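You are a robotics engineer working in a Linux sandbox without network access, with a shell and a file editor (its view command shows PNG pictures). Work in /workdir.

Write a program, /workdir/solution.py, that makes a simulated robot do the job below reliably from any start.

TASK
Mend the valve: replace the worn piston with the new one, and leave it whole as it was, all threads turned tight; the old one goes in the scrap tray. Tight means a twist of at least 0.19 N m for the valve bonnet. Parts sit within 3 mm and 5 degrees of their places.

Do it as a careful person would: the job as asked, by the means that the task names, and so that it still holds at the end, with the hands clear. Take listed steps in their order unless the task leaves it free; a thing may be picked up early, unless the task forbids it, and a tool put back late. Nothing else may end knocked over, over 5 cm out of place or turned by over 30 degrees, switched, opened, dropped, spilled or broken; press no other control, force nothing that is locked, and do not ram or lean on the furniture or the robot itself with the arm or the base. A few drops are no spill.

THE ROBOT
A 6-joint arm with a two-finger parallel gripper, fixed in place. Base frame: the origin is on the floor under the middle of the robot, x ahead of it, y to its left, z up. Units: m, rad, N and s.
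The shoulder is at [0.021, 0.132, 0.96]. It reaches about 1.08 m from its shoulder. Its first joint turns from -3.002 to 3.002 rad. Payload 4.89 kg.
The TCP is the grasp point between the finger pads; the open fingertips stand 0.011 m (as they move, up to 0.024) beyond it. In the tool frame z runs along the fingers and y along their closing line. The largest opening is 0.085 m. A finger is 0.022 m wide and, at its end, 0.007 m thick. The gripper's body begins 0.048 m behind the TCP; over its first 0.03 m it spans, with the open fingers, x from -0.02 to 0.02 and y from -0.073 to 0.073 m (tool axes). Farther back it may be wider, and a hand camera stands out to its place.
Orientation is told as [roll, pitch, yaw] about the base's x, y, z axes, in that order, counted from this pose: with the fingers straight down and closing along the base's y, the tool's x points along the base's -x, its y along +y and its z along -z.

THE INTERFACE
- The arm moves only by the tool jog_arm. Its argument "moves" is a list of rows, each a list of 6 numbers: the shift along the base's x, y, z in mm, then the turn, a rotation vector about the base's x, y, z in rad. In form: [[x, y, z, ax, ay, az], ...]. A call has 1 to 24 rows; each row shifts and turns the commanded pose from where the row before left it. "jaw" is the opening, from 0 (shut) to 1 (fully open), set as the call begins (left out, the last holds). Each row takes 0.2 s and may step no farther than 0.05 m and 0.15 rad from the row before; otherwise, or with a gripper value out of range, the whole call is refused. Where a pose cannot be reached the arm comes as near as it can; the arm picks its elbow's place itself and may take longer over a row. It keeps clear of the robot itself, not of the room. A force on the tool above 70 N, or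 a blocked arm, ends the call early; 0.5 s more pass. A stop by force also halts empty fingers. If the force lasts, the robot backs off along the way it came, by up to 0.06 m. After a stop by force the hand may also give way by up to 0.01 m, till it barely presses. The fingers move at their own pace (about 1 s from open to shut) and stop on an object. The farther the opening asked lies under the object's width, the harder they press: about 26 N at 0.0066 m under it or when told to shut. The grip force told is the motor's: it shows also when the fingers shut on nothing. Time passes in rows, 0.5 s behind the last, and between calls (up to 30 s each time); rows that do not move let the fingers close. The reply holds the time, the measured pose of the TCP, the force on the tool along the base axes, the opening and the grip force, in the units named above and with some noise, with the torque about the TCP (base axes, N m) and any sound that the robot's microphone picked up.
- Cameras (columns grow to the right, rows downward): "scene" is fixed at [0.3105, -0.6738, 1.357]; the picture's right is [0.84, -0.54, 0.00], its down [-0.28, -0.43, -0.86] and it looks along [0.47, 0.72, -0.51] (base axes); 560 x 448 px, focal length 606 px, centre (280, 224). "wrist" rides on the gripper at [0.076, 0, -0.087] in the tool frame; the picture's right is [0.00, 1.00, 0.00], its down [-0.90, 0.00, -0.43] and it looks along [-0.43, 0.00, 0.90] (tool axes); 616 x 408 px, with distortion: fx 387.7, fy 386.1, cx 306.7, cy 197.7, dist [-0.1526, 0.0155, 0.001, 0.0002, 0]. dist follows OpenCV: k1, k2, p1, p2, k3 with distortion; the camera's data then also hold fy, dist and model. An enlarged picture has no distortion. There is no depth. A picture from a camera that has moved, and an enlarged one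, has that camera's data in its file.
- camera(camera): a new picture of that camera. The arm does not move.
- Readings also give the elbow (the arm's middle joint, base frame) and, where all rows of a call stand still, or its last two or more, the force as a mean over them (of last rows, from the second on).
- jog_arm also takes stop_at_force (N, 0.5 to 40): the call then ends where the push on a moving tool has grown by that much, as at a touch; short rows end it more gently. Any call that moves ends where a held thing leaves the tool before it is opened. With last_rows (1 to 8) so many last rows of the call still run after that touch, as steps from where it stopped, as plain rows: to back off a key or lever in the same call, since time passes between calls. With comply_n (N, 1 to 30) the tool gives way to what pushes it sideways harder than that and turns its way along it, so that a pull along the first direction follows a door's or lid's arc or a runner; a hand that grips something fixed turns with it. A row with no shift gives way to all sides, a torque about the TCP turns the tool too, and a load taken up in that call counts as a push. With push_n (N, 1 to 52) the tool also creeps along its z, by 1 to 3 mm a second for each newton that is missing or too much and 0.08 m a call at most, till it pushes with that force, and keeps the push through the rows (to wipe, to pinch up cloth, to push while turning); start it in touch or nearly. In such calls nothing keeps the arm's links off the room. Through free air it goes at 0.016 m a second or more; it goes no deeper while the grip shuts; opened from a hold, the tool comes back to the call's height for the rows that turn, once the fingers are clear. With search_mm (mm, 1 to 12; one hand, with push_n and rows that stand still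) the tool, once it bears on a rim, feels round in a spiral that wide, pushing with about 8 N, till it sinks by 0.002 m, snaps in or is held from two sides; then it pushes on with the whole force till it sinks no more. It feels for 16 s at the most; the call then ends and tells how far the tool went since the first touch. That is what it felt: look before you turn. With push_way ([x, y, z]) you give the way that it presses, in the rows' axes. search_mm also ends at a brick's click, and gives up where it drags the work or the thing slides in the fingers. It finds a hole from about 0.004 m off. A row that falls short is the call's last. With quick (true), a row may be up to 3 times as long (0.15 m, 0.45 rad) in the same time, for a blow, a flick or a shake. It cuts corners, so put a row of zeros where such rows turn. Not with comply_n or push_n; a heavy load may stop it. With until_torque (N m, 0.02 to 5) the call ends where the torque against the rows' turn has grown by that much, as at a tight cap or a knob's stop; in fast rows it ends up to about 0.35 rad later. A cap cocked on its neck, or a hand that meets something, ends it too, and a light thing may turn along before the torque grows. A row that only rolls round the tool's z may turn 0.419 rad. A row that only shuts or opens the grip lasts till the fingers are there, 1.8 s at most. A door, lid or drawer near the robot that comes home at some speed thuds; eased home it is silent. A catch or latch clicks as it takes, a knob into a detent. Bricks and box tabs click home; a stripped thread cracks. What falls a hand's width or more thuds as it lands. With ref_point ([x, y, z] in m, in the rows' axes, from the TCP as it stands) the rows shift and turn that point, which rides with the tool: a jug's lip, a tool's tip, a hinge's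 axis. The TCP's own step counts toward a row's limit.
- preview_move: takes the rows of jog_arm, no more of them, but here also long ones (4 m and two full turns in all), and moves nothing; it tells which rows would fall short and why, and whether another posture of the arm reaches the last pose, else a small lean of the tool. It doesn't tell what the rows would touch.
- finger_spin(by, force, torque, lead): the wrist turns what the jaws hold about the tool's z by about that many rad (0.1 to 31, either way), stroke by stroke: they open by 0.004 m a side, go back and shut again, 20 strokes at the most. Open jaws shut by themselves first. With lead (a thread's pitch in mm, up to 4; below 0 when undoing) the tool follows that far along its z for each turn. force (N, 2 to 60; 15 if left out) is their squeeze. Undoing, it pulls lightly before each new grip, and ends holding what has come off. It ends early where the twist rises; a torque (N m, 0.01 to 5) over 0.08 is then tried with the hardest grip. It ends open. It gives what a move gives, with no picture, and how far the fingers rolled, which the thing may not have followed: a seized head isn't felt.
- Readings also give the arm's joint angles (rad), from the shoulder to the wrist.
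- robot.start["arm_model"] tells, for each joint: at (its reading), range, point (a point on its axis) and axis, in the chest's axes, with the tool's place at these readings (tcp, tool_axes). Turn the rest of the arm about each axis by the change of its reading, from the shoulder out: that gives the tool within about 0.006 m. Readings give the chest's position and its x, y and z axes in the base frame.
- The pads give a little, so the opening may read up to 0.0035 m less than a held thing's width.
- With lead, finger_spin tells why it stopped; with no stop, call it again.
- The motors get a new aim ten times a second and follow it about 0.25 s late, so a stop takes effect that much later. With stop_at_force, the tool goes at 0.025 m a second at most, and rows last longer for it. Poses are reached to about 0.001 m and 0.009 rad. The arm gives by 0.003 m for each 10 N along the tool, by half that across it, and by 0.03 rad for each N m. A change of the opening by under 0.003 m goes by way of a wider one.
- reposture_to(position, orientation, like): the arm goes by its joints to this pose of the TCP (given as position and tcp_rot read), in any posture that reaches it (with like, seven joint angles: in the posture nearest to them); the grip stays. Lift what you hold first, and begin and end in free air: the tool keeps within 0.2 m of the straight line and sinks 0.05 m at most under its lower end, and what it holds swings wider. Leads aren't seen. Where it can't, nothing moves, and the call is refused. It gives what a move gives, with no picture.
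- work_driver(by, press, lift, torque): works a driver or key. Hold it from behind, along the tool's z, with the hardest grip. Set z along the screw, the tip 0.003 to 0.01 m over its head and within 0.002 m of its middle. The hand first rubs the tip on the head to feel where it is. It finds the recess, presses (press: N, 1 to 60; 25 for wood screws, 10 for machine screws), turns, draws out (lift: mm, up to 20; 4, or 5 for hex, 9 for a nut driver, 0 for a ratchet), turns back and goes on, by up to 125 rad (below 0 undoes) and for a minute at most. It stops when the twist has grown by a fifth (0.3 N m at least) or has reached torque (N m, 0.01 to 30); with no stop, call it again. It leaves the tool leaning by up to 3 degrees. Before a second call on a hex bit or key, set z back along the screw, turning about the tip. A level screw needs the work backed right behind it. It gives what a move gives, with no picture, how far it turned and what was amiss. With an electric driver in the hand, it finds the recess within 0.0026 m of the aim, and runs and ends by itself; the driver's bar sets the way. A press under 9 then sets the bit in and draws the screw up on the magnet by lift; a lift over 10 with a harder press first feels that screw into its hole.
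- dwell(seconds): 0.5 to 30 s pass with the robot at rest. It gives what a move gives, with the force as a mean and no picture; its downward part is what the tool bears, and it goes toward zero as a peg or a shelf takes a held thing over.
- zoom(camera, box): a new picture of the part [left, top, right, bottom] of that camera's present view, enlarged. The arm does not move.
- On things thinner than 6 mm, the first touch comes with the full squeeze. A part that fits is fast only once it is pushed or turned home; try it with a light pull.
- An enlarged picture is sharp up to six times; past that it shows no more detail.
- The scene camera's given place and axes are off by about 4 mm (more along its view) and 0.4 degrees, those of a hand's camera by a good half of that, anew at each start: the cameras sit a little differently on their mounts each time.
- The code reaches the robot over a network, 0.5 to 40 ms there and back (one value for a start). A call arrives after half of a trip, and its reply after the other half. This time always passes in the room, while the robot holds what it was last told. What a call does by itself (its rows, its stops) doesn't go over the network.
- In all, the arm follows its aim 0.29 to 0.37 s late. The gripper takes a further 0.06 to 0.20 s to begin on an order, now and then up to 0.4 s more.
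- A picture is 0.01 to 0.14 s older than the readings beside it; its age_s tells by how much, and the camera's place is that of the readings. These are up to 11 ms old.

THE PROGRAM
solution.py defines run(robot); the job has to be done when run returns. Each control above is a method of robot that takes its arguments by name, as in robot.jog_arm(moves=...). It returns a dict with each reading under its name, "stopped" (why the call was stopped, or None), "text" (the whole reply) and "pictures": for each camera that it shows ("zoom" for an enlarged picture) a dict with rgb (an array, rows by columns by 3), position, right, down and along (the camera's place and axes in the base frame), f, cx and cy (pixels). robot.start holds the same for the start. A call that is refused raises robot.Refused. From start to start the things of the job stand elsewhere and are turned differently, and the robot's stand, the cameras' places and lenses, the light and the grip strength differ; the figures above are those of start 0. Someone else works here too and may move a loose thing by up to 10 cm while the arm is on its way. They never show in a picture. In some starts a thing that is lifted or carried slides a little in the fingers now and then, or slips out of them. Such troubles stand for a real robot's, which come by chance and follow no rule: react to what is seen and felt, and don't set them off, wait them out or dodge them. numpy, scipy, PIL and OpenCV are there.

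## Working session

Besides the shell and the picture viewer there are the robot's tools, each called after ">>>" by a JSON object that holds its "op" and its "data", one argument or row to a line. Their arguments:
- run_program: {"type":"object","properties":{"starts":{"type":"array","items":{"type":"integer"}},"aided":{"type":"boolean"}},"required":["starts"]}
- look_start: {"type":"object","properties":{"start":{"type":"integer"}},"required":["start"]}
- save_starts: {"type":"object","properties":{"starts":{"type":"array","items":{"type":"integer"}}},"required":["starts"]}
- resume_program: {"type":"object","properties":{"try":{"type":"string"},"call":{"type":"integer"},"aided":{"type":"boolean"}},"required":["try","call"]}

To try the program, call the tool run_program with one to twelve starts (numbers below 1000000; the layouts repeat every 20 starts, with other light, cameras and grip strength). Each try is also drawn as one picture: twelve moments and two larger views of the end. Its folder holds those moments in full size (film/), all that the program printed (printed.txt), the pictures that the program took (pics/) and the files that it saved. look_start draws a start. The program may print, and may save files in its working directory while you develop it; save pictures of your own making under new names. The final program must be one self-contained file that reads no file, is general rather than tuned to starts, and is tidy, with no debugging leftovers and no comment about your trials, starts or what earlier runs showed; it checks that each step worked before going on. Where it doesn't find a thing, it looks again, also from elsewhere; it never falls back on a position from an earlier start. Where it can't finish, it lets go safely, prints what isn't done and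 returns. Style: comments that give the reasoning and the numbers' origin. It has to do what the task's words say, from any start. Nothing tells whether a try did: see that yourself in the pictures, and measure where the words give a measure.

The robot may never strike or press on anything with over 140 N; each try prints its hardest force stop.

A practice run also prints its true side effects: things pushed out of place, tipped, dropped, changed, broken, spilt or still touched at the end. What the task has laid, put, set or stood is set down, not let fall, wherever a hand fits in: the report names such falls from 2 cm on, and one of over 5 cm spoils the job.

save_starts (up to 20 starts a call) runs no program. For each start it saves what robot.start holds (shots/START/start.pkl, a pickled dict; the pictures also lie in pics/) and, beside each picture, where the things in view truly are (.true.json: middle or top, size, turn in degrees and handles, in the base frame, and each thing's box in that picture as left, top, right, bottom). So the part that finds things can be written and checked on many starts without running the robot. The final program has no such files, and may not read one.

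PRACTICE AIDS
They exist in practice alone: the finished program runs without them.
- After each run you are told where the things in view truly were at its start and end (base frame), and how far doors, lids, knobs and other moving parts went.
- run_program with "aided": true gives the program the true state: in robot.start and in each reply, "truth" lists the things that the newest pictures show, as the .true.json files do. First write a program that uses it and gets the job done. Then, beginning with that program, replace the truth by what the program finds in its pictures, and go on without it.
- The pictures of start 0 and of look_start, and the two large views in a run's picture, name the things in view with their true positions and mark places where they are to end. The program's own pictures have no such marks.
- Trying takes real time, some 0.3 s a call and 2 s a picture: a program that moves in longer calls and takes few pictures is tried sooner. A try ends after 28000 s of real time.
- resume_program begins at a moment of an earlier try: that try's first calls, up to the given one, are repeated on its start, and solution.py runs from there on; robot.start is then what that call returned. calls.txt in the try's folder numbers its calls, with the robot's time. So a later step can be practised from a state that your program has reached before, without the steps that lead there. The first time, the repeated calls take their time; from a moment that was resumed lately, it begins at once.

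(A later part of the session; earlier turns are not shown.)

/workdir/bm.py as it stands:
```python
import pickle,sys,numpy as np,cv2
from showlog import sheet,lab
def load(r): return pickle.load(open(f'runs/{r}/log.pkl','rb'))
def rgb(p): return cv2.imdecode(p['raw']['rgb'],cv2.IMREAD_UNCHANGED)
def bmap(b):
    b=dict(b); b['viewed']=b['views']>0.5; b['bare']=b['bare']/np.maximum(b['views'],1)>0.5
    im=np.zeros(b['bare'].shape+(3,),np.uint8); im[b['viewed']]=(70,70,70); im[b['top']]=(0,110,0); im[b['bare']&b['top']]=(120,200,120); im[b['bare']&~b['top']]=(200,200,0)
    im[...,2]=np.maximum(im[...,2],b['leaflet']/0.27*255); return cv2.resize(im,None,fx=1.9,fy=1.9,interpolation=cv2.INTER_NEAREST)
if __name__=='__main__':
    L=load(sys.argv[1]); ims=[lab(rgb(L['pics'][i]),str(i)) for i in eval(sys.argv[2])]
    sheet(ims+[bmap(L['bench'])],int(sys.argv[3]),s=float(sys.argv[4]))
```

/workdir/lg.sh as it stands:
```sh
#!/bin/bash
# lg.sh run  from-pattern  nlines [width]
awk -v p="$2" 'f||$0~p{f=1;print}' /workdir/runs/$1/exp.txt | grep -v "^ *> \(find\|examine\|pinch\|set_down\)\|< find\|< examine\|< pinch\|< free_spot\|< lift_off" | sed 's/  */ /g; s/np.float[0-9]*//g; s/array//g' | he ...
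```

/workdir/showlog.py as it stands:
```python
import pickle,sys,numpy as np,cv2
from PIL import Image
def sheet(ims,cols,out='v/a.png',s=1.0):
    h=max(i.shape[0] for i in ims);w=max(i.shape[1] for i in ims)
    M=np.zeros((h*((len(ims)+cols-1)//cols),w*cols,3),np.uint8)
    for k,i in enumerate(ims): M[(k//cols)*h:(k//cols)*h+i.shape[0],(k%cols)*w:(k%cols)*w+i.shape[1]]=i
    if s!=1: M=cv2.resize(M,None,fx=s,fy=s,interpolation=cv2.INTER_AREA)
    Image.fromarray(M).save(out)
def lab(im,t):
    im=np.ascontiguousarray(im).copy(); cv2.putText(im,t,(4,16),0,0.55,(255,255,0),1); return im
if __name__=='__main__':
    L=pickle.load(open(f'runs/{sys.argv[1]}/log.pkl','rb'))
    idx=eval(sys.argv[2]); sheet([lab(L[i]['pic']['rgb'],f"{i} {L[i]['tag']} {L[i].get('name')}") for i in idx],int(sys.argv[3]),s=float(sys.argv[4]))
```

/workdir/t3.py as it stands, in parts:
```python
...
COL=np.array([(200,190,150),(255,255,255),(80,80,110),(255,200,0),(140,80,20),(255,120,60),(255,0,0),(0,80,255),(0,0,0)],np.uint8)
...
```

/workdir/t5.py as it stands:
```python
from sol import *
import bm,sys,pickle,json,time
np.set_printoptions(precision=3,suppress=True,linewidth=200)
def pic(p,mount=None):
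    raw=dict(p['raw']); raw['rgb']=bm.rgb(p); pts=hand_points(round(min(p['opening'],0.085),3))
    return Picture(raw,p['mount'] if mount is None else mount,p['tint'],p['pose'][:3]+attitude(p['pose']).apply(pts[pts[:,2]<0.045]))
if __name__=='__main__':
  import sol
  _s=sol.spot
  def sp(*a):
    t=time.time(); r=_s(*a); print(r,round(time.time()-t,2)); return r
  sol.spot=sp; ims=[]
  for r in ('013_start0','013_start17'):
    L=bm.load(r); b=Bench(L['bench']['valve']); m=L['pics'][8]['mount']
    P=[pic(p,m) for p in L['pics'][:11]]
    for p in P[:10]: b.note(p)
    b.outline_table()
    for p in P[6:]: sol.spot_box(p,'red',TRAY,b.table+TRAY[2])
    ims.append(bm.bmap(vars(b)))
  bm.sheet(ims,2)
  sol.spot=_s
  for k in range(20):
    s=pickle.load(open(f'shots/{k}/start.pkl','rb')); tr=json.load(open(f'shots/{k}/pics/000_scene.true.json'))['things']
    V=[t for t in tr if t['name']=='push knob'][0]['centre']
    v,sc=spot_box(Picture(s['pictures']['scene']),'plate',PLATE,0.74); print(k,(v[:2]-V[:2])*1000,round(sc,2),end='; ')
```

```bash
cd /workdir; python bm.py 014_start13 "[7,8]" 3 0.8; cp v/a.png v/b.png; grep -h "spot" runs/014*/exp.txt | grep "float64" | sed 's/np.float[0-9]*//g; s/array//g'; ./lg.sh 014_start9 "after_slip" 3; grep -B8 "> after_slip" runs/014_start9/exp.txt | cut -c1-200; ./lg.sh 014_start9 "after_slip" 42 120 | grep -v pic; grep -B6 "> after_slip" runs/014_start8/exp.txt | cut -c1-220;  ./lg.sh 014_start8 "after_slip" 24 120
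```

```text
  spot (([ 1.045 , -0.075 ,  0.0524]), (0.7636650541308104))
  spot (([0.925 , 0.145 , 0.2618]), (0.647177197208463))
  spot (([ 0.685, -0.14 ,  0.   ]), (0.6495231210568656))
  spot (([0.965 , 0.065 , 0.1047]), (0.7847574362759641))
  spot (([0.945 , 0.06  , 0.0524]), (0.6758310151235879))
  spot (([0.935 , 0.005 , 0.1571]), (0.6861951112383817))
  spot (([ 1.045 , -0.13  ,  0.2094]), (0.7102297042984208))
  spot (([ 0.86  , -0.01  , -0.2094]), (0.6617815690502147))
  spot (([1.045 , 0.14  , 0.1047]), (0.6865004294074256))
  spot (([ 0.935 ,  0.035 , -0.2618]), (0.6358956283085097))
  spot (([ 0.93  , -0.07  ,  0.0524]), (0.765447264710878))
  spot (([ 0.965 ,  0.07  , -0.1047]), (0.644926393076827))
 > after_slip 
 > take_off spring
 pic 30 [ 0.7572 0.1701 1.1 -0.002 0.005 0. ]
    > pinch spring P([0.7149 0.0197 0.7536] tilt 0 head 0) [0.7149 0.0197 0.7776 0.     0.     0.    ] 0.0260
      < feel 0.7776 8 = False | t268.1 p[0.7164 0.0194 0.7783 0.002  0.     0.    ] o0.0501 F[0.4, 0.2, -0.4] Tz0.02
      < shut_on 0.0260 = True | t271.4 p[ 0.7148  0.0199  0.7774 -0.005  -0.005   0.    ] o0.0255 F[0.8, -0.4, 0.1] Tz0.0
    < pinch = True | t271.4 p[ 0.7148  0.0199  0.7774 -0.005  -0.005   0.    ] o0.0255 F[0.8, -0.4, 0.1] Tz0.0
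  > insert 
      !! ['stopped in row 11: the held thing left the tool; the commanded pose is now the measured one'] | t274.1 p[ 0.8089 -0.05    0.8804  0.     -0.007   0.    ] o0.0002 F[0.1, 0.1, 1.6] Tz0.04
    X carry [ 0.8404 -0.0503  0.8376  0.      0.      0.    ] Slipped() | t274.1 p[ 0.8089 -0.05    0.8804  0.     -0.007   0.    ] o0.0002 F[0.1, 0.1, 1.6] Tz0.04
  X insert Slipped() | t274.1 p[ 0.8089 -0.05    0.8804  0.     -0.007   0.    ] o0.0002 F[0.1, 0.1, 1.6] Tz0.04
  > after_slip 
 > after_slip 
 > take_off spring
 > lift_off spring
 < feel 0.8376 8 = False | t290.7 p[ 0.8405 -0.0512 0.8364 -0.002 0.005 0. ] o0.05 F[-0.6, -0.6, 0.7] Tz0.0
 < shut_on 0.0260 = False | t294.3 p[ 0.8405 -0.0502 0.8376 0.003 -0.002 0. ] o0.0162 F[0.4, -1.2, 0.2] Tz0.0
 > fetch spring
 fit spring 1 up P([ 0.7741 -0.0088 0.7536] tilt 0 head 0) q 0.42
 fit spring 4 any P([ 0.7721 -0.008 0.7594] tilt 79 head 177) q 0.42
 fit spring 1 up P([1.1051 0.2699 0.7536] tilt 0 head 0) q 0.47
 fit spring 4 any P([1.0825 0.2368 0.7561] tilt 21 head 107) q 0.45
 !! ['out of reach, approached as far as the arm can: row 10 (row 10: joint 3 at its end (1 is at the shoulder); short b
    < feel 0.8418 5 = True | t445.0 p[ 0.741   0.002   0.8754 -0.005   0.005  -0.003 ] o0.0354 F[0.2, -0.3, -1.7] Tz-0.02
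    < feel 0.8418 5 = True | t446.7 p[ 0.7416  0.0007  0.8648 -0.005   0.005  -0.003 ] o0.0354 F[0.0, 0.1, -1.7] Tz0.02
    < feel 0.8418 5 = True | t447.9 p[ 0.7413  0.0007  0.8642 -0.005   0.005  -0.003 ] o0.0354 F[0.4, -0.5, -1.7] Tz-0.01
      !! ['the tool went since the first touch: [0.0009, 0.0031, 0.0]', 'stopped in row 2: the held thing left the tool; the commanded pose is now the measured one'] | t460.5 p[ 0.7423  0.0035  0.8626 -0.002   0.009  -0.
    X search 8 Slipped() | t460.5 p[ 0.7423  0.0035  0.8626 -0.002   0.009  -0.042 ] o0.0001 F[-0.9, -0.7, 1.1] Tz-0.01
  X insert Slipped() | t460.5 p[ 0.7423  0.0035  0.8626 -0.002   0.009  -0.042 ] o0.0001 F[-0.9, -0.7, 1.1] Tz-0.01
  > after_slip 
 > after_slip 
 > take_off bonnet
 pic 50 [ 0.6589 0.2214 1.1008 0.002 0. -0.002 ]
 > lift_off bonnet
 < feel 0.8408 8 = False | t477.5 p[ 0.7405 -0.0001 0.8407 0.002 0. -0.002 ] o0.0616 F[-0.8, -0.6, -0.5] Tz-0.04
 < shut_on 0.0380 = False | t479.5 p[ 0.742 -0.0003 0.8437 0. -0.006 -0.004 ] o0.0507 F[5.0, -0.5, 5.1] Tz-0.04
 > fetch bonnet
 pic 51 [ 0.7405 0.0045 0.9114 -0.002 0.003 -0.005 ]
 pic 52 [ 0.6771 0.0058 1.0984 -0.002 0.003 -0.004 ]
 pic 53 [ 0.6954 0.2016 1.1015 -0.002 0.003 -0.005 ]
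 pic 54 [ 0.6958 -0.2029 1.1019 -0.002 0.003 -0.005 ]
 pic 55 [ 0.514 0.1992 1.1017 -0.002 0.003 -0.004 ]
 pic 56 [ 0.518 -0.197 1.0987 -0.002 -0.001 -0.004 ]
 pic 57 [ 0.7019 0.5045 1.0989 -0.002 -0.001 -0.004 ]
 pic 58 [ 0.7003 -0.4986 1.1004 -0.002 -0.001 -0.004 ]
 pic 59 [ 0.5183 0.5011 1.1024 -0.002 -0.001 -0.004 ]
 pic 60 [ 0.5157 -0.4979 1.0998 -0.002 -0.001 -0.004 ]
 X find Trouble('the bonnet is not to be seen') | t524.4 p[ 0.5157 -0.4979 1.0998 -0.002 -0.001 -0.004 ] o0.085 F[-0.2, 
 X fetch Trouble('the bonnet is not to be seen') | t524.4 p[ 0.5157 -0.4979 1.0998 -0.002 -0.001 -0.004 ] o0.085 F[-0.2,
 X take_off Trouble('the bonnet is not to be seen') | t524.4 p[ 0.5157 -0.4979 1.0998 -0.002 -0.001 -0.004 ] o0.085 F[-0
X put_on Trouble('the bonnet is not to be seen') | t524.4 p[ 0.5157 -0.4979 1.0998 -0.002 -0.001 -0.004 ] o0.085 F[-0.2,
> withdraw 
```

View /workdir/v/b.png

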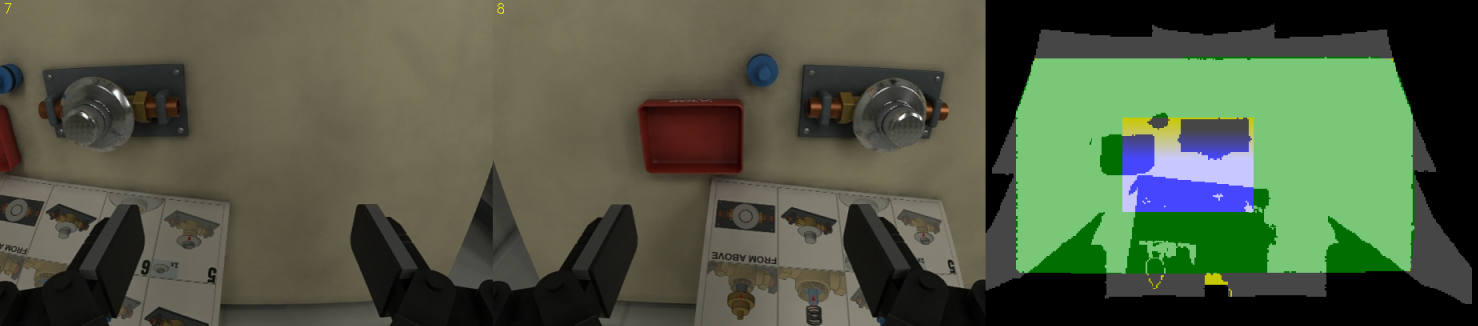

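```bash
cd /workdir; ./lg.sh 014_start8 "put_on bonnet" 12 170; python bm.py 014_start8 "[49,51,52]" 2 0.9;  cp v/a.png v/b.png; ./lg.sh 014_start9 "fetch spring" 300 170 | grep -A8 -B7 "fit spring 4" | head -12;  python bm.py 014_start9 "[31,32,33,34,35]" 3 0.9
```

```text
> put_on bonnet
 pic 39 [0.6634 0.2176 1.1013 0. 0. 0. ]
 > fetch bonnet
 pic 40 [0.6087 0.1576 0.9139 0. 0. 0. ]
 fit bonnet 1 up P([0.606 0.1594 0.7658] tilt 0 head 0) q 0.95
 TRUE bonnet err mm [0. 0.4 0.8] tilt 0 yaw -135.0
 < feel 0.7808 8 = False | t359.0 p[0.6053 0.1581 0.7809 0. 0. 0. ] o0.0618 F[0.2, -1.4, -0.8] Tz-0.02
 < shut_on 0.0380 = True | t362.4 p[ 0.6062 0.1597 0.7805 -0.002 0. 0. ] o0.0376 F[0.5, -0.3, 0.1] Tz-0.02
 > insert 
 < carry [0.7403 0.0002 0.8408 0. 0. 0. ] = None | t366.3 p[ 0.7418 -0.0013 0.8885 0.007 0. 0. ] o0.0376 F[-0.1, 2.5, 14.0] Tz-0.05
 < feel 0.8418 5 = True | t370.2 p[ 0.7401 0.0001 0.8777 -0.002 0.002 -0.002 ] o0.0369 F[-0.1, 0.0, -0.3] Tz-0.01
 < feel 0.8418 5 = True | t371.3 p[ 0.74 0.0009 0.8779 -0.005 0. 0. ] o0.0369 F[0.5, -0.2, 0.4] Tz0.02
 pic 44 [ 0.619 0.1459 1.0982 -0.004 0.001 0. ]
 pic 45 [ 0.7629 0.5418 0.9066 -0.004 0.001 0. ]
 pic 46 [ 0.7588 -0.0066 0.9072 -0.004 0.001 0. ]
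 fit spring 1 up P([ 0.7741 -0.0088 0.7536] tilt 0 head 0) q 0.42
 pic 47 [ 0.7604 -0.0911 0.8856 0.55 0.003 0.005 ]
 pic 48 [ 0.7067 -0.0119 0.8997 0. -0.349 0.002 ]
 pic 49 [ 0.7593 0.0674 0.8866 -0.551 0.002 0. ]
 fit spring 4 any P([ 0.7721 -0.008 0.7594] tilt 79 head 177) q 0.42
 pic 50 [ 0.9262 0.2286 0.9098 -0.002 0.005 0.003 ]
 fit spring 1 up P([1.1051 0.2699 0.7536] tilt 0 head 0) q 0.47
 pic 51 [0.9542 0.1665 0.8851 0.546 0.004 0.003 ]
 pic 52 [ 0.9989 0.2509 0.8993 0. -0.349 -0.002 ]
```

View /workdir/v/b.png

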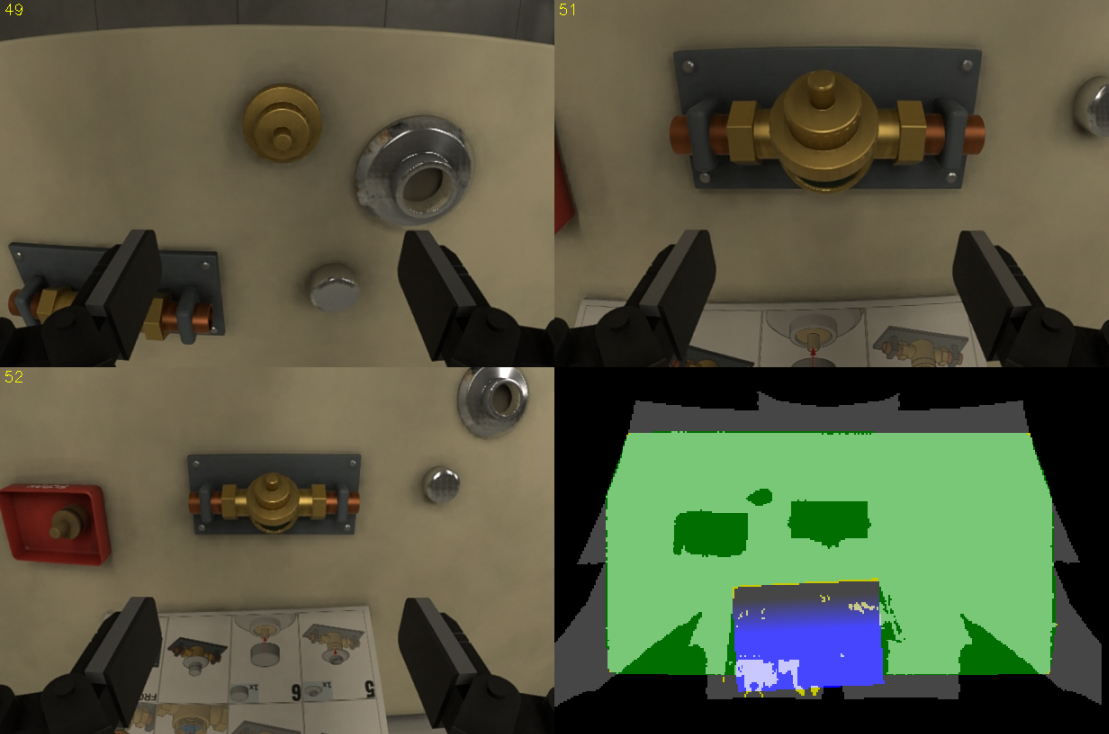

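View /workdir/v/a.png

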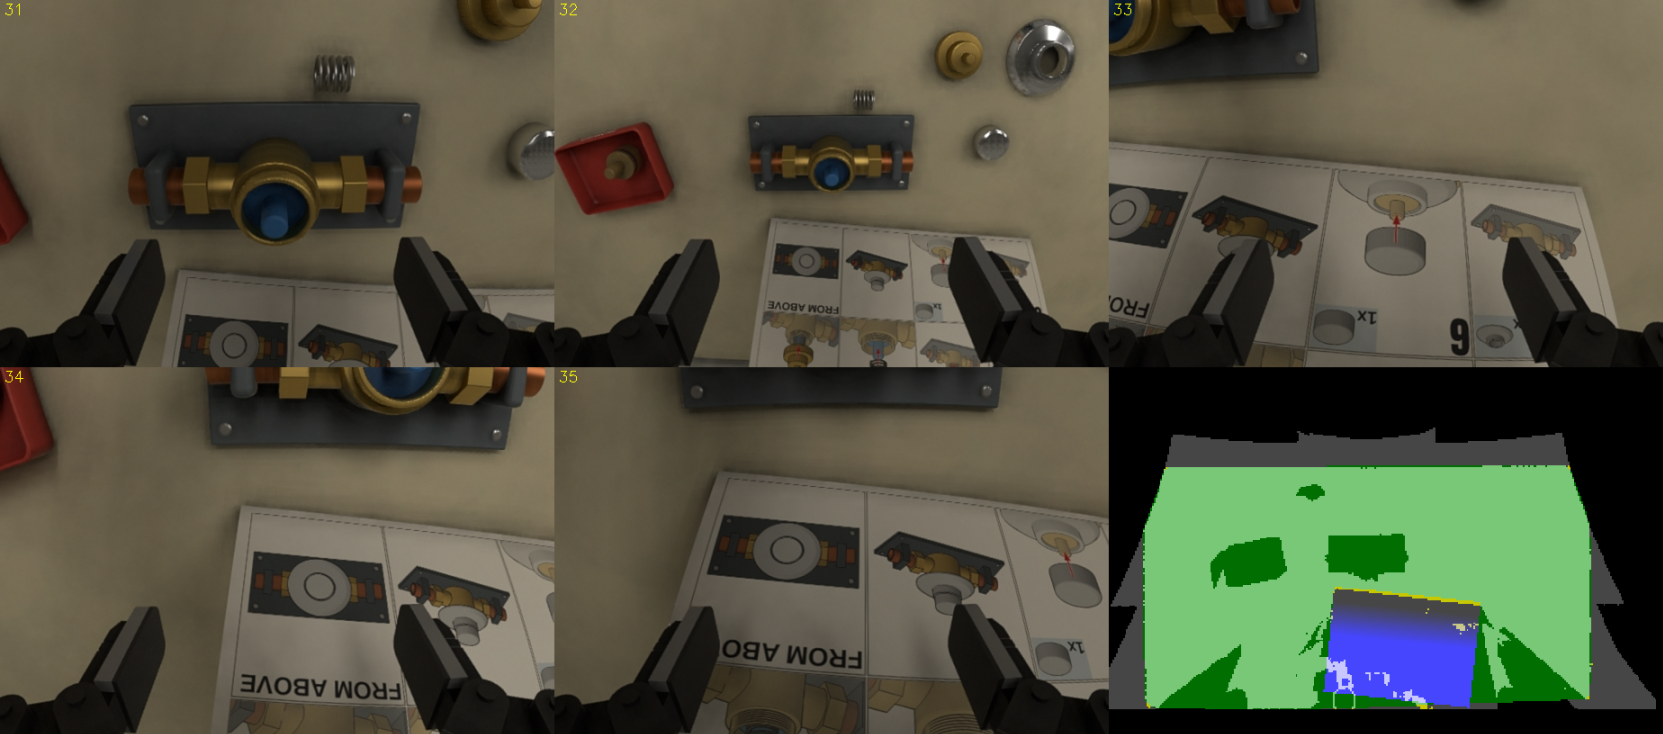

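```bash
cd /workdir; ./lg.sh 014_start8 "put_on bonnet" 42 140 | tail -31 | grep -v pic; echo; ./lg.sh 014_start7 "after_slip" 400 135 | grep -v "pic \|out of reach\|shut_on\|feel" | head -52; grep -h "TRUE" runs/014*/exp.txt | grep -v "tilt 0" | sed 's/  */ /g'
```

```text
 < feel 0.8418 5 = True | t371.3 p[ 0.74 0.0009 0.8779 -0.005 0. 0. ] o0.0369 F[0.5, -0.2, 0.4] Tz0.02
 !! ['the tool went since the first touch: [0.0049, 0.0033, -0.0016]'] | t388.6 p[ 0.744 0.0046 0.8761 0.005 0.005 -0.01 ] o0.0361 F[-1.8, 2
 < search 8 = None | t388.6 p[ 0.744 0.0046 0.8761 0.005 0.005 -0.01 ] o0.0361 F[-1.8, 2.1, 4.9] Tz-0.03
 < insert = False | t388.6 p[ 0.744 0.0046 0.8761 0.005 0.005 -0.01 ] o0.0361 F[-1.8, 2.1, 4.9] Tz-0.03
 > lay_out 
 < carry [0.605 0.16 0.7808 0. 0. 0. ] = None | t392.6 p[ 0.6044 0.1594 0.791 -0.009 -0.004 -0.002 ] o0.0361 F[0.1, -0.7, 0.7] Tz0.02
 < feel 0.7608 3 = True | t393.6 p[ 0.6044 0.1593 0.791 -0.009 -0.004 -0.002 ] o0.0361 F[1.0, -0.8, 0.0] Tz-0.03
 fit bonnet 1 up P([0.5605 0.1679 0.7658] tilt 0 head 0) q 0.94
 fit bonnet 4 any P([0.5611 0.1681 0.7638] tilt 0 head 131) q 0.92
 TRUE bonnet err mm [ 1.1 0.1 -1.2] tilt 0 yaw -149.0
 > fetch bonnet
 fit bonnet 1 up P([0.5601 0.1683 0.7658] tilt 0 head 0) q 0.95
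 TRUE bonnet err mm [0.1 0.3 0.8] tilt 0 yaw -149.0
 < feel 0.7808 8 = False | t434.4 p[ 0.5597 0.1676 0.7807 0.003 -0.003 -0.004 ] o0.0621 F[-0.8, 0.6, -0.3] Tz-0.05
 < shut_on 0.0380 = True | t438.7 p[ 0.561 0.168 0.7807 -0.003 -0.002 0.005 ] o0.0379 F[-0.5, 0.8, -0.2] Tz0.05
 > insert 
 < carry [0.7403 0.0002 0.8408 0. 0. 0. ] = None | t442.7 p[ 0.7393 -0.0021 0.8802 -0.003 -0.002 0.005 ] o0.0354 F[0.4, 0.1, -1.2] Tz0.01
 < feel 0.8418 5 = True | t445.0 p[ 0.741 0.002 0.8754 -0.005 0.005 -0.003 ] o0.0354 F[0.2, -0.3, -1.7] Tz-0.02
 < feel 0.8418 5 = True | t446.7 p[ 0.7416 0.0007 0.8648 -0.005 0.005 -0.003 ] o0.0354 F[0.0, 0.1, -1.7] Tz0.02
 < feel 0.8418 5 = True | t447.9 p[ 0.7413 0.0007 0.8642 -0.005 0.005 -0.003 ] o0.0354 F[0.4, -0.5, -1.7] Tz-0.01
 !! ['the tool went since the first touch: [0.0009, 0.0031, 0.0]', 'stopped in row 2: the held thing left the tool; the commanded pose is no
 X search 8 Slipped() | t460.5 p[ 0.7423 0.0035 0.8626 -0.002 0.009 -0.042 ] o0.0001 F[-0.9, -0.7, 1.1] Tz-0.01

 > after_slip 
 > take_off new piston
 > lift_off new piston
 > fetch new piston
 fit new piston 1 up P([ 0.6884 -0.0496 0.7718] tilt 0 head 0) q 0.63
 fit new piston 4 any P([ 0.6866 -0.0385 0.7609] tilt 91 head 103) q 0.82
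 TRUE new piston err mm [ 0.6 0.5 -0.1] tilt 90 yaw 14.0
 > stand_up new piston P([ 0.6866 -0.0385 0.7609] tilt 91 head 103)
 < carry [0.755 0.2 0.7689 0. 1.0698 1.5708] = None | t337.3 p[0.7539 0.2017 0.7789 0.009 1.073 1.575 ] o0.0409 F[-0.4, -0.7, -0.6] Tz0
 fit new piston 1 up P([0.7538 0.1865 0.7718] tilt 0 head 0) q 0.89
 fit new piston 4 any P([0.7544 0.186 0.7709] tilt 0 head 112) q 0.90
 TRUE new piston err mm [ 0.4 0. -0.1] tilt 0 yaw 124.0
 > lay_out 
 < carry [ 0.685 -0.005 0.8119 0. 0. 0. ] = None | t375.3 p[ 0.6828 -0.0041 0.83 0. 0.007 -0.002 ] o0.0161 F[0.1, -0.1, -0.5] Tz-0.03
 fit new piston 1 up P([ 0.6828 -0.0039 0.7718] tilt 0 head 0) q 0.90
 TRUE new piston err mm [-0.2 0.1 0.8] tilt 0 yaw 123.0
 > fetch new piston
 fit new piston 1 up P([ 0.6829 -0.0033 0.7718] tilt 0 head 0) q 0.90
 TRUE new piston err mm [-0.1 0.7 0.8] tilt 0 yaw 123.0
 > insert 
 < carry [ 0.7902 -0.1002 0.8378 0. 0. 0. ] = None | t397.8 p[ 0.7885 -0.0978 0.894 -0.002 0.002 -0.002 ] o0.016 F[0.6, 0.7, -1.1] Tz0.
 < insert = True | t403.3 p[ 0.7906 -0.1003 0.8386 0. 0.002 -0.002 ] o0.016 F[0.9, 1.0, -0.2] Tz0.0
 > is_seated new piston
 < is_seated = True | t412.6 p[ 0.79 -0.1009 0.882 0. 0.002 -0.002 ] o0.0 F[0.1, 0.1, 0.9] Tz0.01
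> put_on spring
 fit spring 1 up P([ 0.632 -0.0133 0.7538] tilt 0 head 0) q 0.64
 fit spring 4 any P([ 0.632 -0.0131 0.7534] tilt 3 head -157) q 0.66
 TRUE spring err mm [-0. -0.1 0.4] tilt 0 yaw -90.0
 > fetch spring
 fit spring 1 up P([ 0.6318 -0.0135 0.7538] tilt 0 head 0) q 0.63
 fit spring 4 any P([ 0.6319 -0.0132 0.7533] tilt 178 head 31) q 0.67
 TRUE spring err mm [-0.1 -0.2 0.3] tilt 0 yaw -90.0
 > stand_up spring P([ 0.6319 -0.0132 0.7533] tilt 178 head 31)
 < carry [0.755 0.2 0.7633 0. 1.0821 1.5708] = None | t471.3 p[ 0.7541 0.2038 0.7753 -0.002 1.086 1.566 ] o0.0257 F[0.3, 0.0, -1.0] Tz0
 fit spring 1 up P([0.7468 0.1818 0.7538] tilt 0 head 0) q 0.32
 fit spring 4 any P([0.7548 0.1814 0.7529] tilt 90 head -91) q 0.37
 fit spring 1 up P([0.9729 0.5636 0.7538] tilt 0 head 0) q 0.59
 fit spring 4 any P([0.9909 0.5625 0.7532] tilt 2 head -45) q 0.47
 fit spring 1 up P([0.7447 0.1814 0.7538] tilt 0 head 0) q 0.39
 fit spring 4 any P([0.7541 0.1812 0.7528] tilt 90 head 90) q 0.38
 fit spring 1 up P([0.7571 0.5647 0.7538] tilt 0 head 0) q 0.31
 fit spring 4 any P([0.7931 0.5805 0.7538] tilt 86 head -163) q 0.40
 fit spring 1 up P([0.7451 0.1811 0.7538] tilt 0 head 0) q 0.38
 fit spring 4 any P([0.7536 0.1816 0.753 ] tilt 90 head -89) q 0.39
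 fit spring 1 up P([1.0141 0.5557 0.7538] tilt 0 head 0) q 0.69
 fit spring 4 any P([1.0158 0.5594 0.7532] tilt 91 head -2) q 0.48
 fit spring 1 up P([ 1.0277 -0.1998 0.7538] tilt 0 head 0) q 0.54
 fit spring 4 any P([ 1.0248 -0.2007 0.7541] tilt 84 head 169) q 0.56
 TRUE spring err mm [ 272.8 -382.7 1.1] tilt 90 yaw -180.0
 > stand_up spring P([ 1.0248 -0.2007 0.7541] tilt 84 head 169)
 fit spring 1 up P([ 0.9999 -0.2057 0.7538] tilt 0 head 0) q 0.39
 fit spring 4 any P([ 1.007 -0.2001 0.7539] tilt 85 head 169) q 0.42
 TRUE new piston err mm [ 0.6 0.5 -0.1] tilt 90 yaw 14.0
 TRUE spring err mm [ 272.8 -382.7 1.1] tilt 90 yaw -180.0
```

```bash
cd /workdir; for r in 1 15; do grep -B7 -m1 "> after_slip" runs/014_start$r/exp.txt | sed 's/  */ /g' | cut -c1-230; ./lg.sh 014_start$r "after_slip" 14 130 | grep -v "pic "; done; grep -h "< carry" runs/014*/exp.txt | awk '{print}' | sed 's/.*| //' | awk -F'o0' '{print $2}' | awk '{print $1}' | sort | uniq -c | tr '\n' ' '; echo; grep -h "search" runs/014*/exp.txt | wc -l; grep -B3 -h "< search" runs/014_start{3,11,15,17,18,19,6,1}/exp.txt | sed 's/  */ /g' | cut -c1-150; grep -h "< twist" runs/014*/exp.txt | awk '{printf "%s ", $4}'
```

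```text
 < feel 0.7805 8 = False | t327.7 p[0.706 0.1588 0.7809 0.002 0.004 0. ] o0.0626 F[1.3, -0.1, -0.2] Tz0.0
 < shut_on 0.0380 = True | t329.8 p[0.7061 0.1588 0.7811 0.002 0.004 0. ] o0.0377 F[-0.6, 0.4, -0.6] Tz0.01
 < pinch = True | t329.8 p[0.7061 0.1588 0.7811 0.002 0.004 0. ] o0.0377 F[-0.6, 0.4, -0.6] Tz0.01
 > insert 
 !! ['stopped in row 18: the held thing left the tool; the commanded pose is now the measured one'] | t334.3 p[ 0.8383 -0.0048 0.88 0.004 0.007 0. ] o0.0001 F[-0.5, -0.4, -0.6] Tz0.02
 X carry [ 0.8406 -0.0003 0.8405 0. 0. 0. ] Slipped() | t334.3 p[ 0.8383 -0.0048 0.88 0.004 0.007 0. ] o0.0001 F[-0.5, -0.4, -0.6] Tz0.02
 X insert Slipped() | t334.3 p[ 0.8383 -0.0048 0.88 0.004 0.007 0. ] o0.0001 F[-0.5, -0.4, -0.6] Tz0.02
 > after_slip 
 > after_slip 
 > take_off bonnet
 > lift_off bonnet
 < feel 0.8405 8 = False | t353.5 p[ 0.8407 -0.0009 0.8402 0. 0. 0.007 ] o0.0618 F[-0.6, -0.4, 0.1] Tz0.0
 < shut_on 0.0380 = False | t355.8 p[ 0.8402 0. 0.8403 0. 0. -0.002 ] o0.0254 F[0.0, 0.3, 0.4] Tz-0.01
 > fetch bonnet
 fit bonnet 1 up P([0.6251 0.0201 0.7655] tilt 0 head 0) q 0.94
 < feel 0.8707 25 = False | t159.4 p[ 0.7902 0.0501 0.8699 -0.004 0.002 0.004 ] o0.0375 F[-0.7, 0.0, -2.7] Tz-0.01
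 < lift_off = True | t159.4 p[ 0.7902 0.0501 0.8699 -0.004 0.002 0.004 ] o0.0375 F[-0.7, 0.0, -2.7] Tz-0.01
 > lay_out 
 < free_spot [0.6554 0.2099] (0,0,0) [(6063, 3)] 0.0295 = [0.655 0.21 0.7807 0. 0. 0. ] | t159.4 p[ 0.7902 0.0501 0.8699 -0.004 0.002 0.004 ] o0.0375 F[-0.7, 0.0, -2.7] Tz-0.01
 !! ['stopped in row 15: the held thing left the tool; the commanded pose is now the measured one'] | t163.2 p[ 0.6576 0.2103 0.7927 -0.004 0. 0.005 ] o0.0 F[-0.6, 0.2, -0.7] Tz0.01
 X carry [0.655 0.21 0.7807 0. 0. 0. ] Slipped() | t163.2 p[ 0.6576 0.2103 0.7927 -0.004 0. 0.005 ] o0.0 F[-0.6, 0.2, -0.7] Tz0.01
 X lay_out Slipped() | t163.2 p[ 0.6576 0.2103 0.7927 -0.004 0. 0.005 ] o0.0 F[-0.6, 0.2, -0.7] Tz0.01
 > after_slip 
 > after_slip 
 fit bonnet 1 up P([0.6807 0.1599 0.7657] tilt 0 head 0) q 0.94
 fit bonnet 4 any P([0.6813 0.16 0.7642] tilt 0 head -118) q 0.91
 TRUE bonnet err mm [ 1.3 0. -0.8] tilt 0 yaw -142.0
 > lift_off bonnet
      1 .0155       1 .0156       1 .0157       2 .0158       8 .0159       7 .016       2 .0161       1 .0163       1 .0253       2 .0254       4 .0255       7 .0256       5 .0257       2 .0258       1 .0354       1 .0361       1 .0364       1 .0372       1 .0373       1 .0374       3 .0375       4 .0376       5 .0377       3 .0378       1 .0381       1 .0382       1 .0409       3 .0452       3 .0455       7 .0457       2 .0458       7 .0459       4 .046      11 .0461       4 .0462       2 .0497       3 .0498       3 .0499       7 .05       3 .0501       1 .0502 
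3
 < feel 0.8327 5 = True | t367.7 p[ 0.7897 0.0502 0.841 0. -0.012 0. ] o0.0156 F[0.2, -0.2, 0.1] Tz-0.03
 < feel 0.8327 5 = True | t368.7 p[ 0.7898 0.0501 0.8409 0.004 -0.009 0. ] o0.0156 F[3.2, -1.8, 0.6] Tz0.01
 !! ['the tool went since the first touch: [0.0014, 0.0004, -0.0005]'] | t386.0 p[ 0.791 0.0504 0.8404 0.016 0.013 -0.012 ] o0.0156 F[1.8, -4.6, 6.9] 
 < search 8 = None | t386.0 p[ 0.791 0.0504 0.8404 0.016 0.013 -0.012 ] o0.0156 F[1.8, -4.6, 6.9] Tz0.0
-0.0200 0.1900 0.2467 0.2067 0.2933 0.3267 0.0200 0.2633 0.3200 0.3267 0.4567 -0.0100 0.2033 0.2833 0.3267 0.0000 0.2367 0.3100 0.3367 0.0100 0.1567 0.2133 0.2600 0.3167 0.3033 0.4600 -0.0433 0.3067 -0.0067 0.2100 0.2600 0.2733 0.3533 0.0133 0.0167 0.1533 0.1833 0.1867 0.2733 0.2933 0.3500 
```

```bash
cd /workdir; cat > t6.py <<'EOF'
from t5 import *
from t3 import COL
ims=[]
for r,i in (('014_start9',31),('014_start9',32),('014_start7',None),('014_start1',None)):
    L=bm.load(r)
    if i is None:
        c=[k for k,p in enumerate(L['pics']) if 'valve spring' in p['truth'] and p['truth']['valve spring']['centre'][2]<0.76 and p['pose'][2]<0.93 and np.linalg.norm(p['pose'][:2]-p['truth']['valve spring']['centre'][:2])<0.1]
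        i=[k for k in c if L['pics'][k]['truth']['valve spring']['tilt']>45][1] if r.endswith('7') else c[0]
    p=pic(L['pics'][i]); g=np.log(p.grey+4)
    fine=cv2.GaussianBlur(g,(0,0),0.7)-cv2.GaussianBlur(g,(0,0),2)
    e=cv2.GaussianBlur(np.abs(fine),(0,0),1.5)
    m=cv2.morphologyEx(e,cv2.MORPH_OPEN,cv2.getStructuringElement(cv2.MORPH_ELLIPSE,(11,11)))
    sl=(slice(0,300),slice(100,516))
    ims+=[np.clip(p.raw['rgb']*1.5,0,255).astype(np.uint8)[sl],COL[p.labels][sl],cv2.applyColorMap(np.clip(e*2550,0,255).astype(np.uint8),cv2.COLORMAP_TURBO)[...,::-1][sl],cv2.applyColorMap(np.clip(m*2550,0,255).astype(np.uint8),cv2.COLORMAP_TURBO)[...,::-1][sl]]
bm.sheet(ims,4)
EOF
python t6.py
```

```text
(no output)
```

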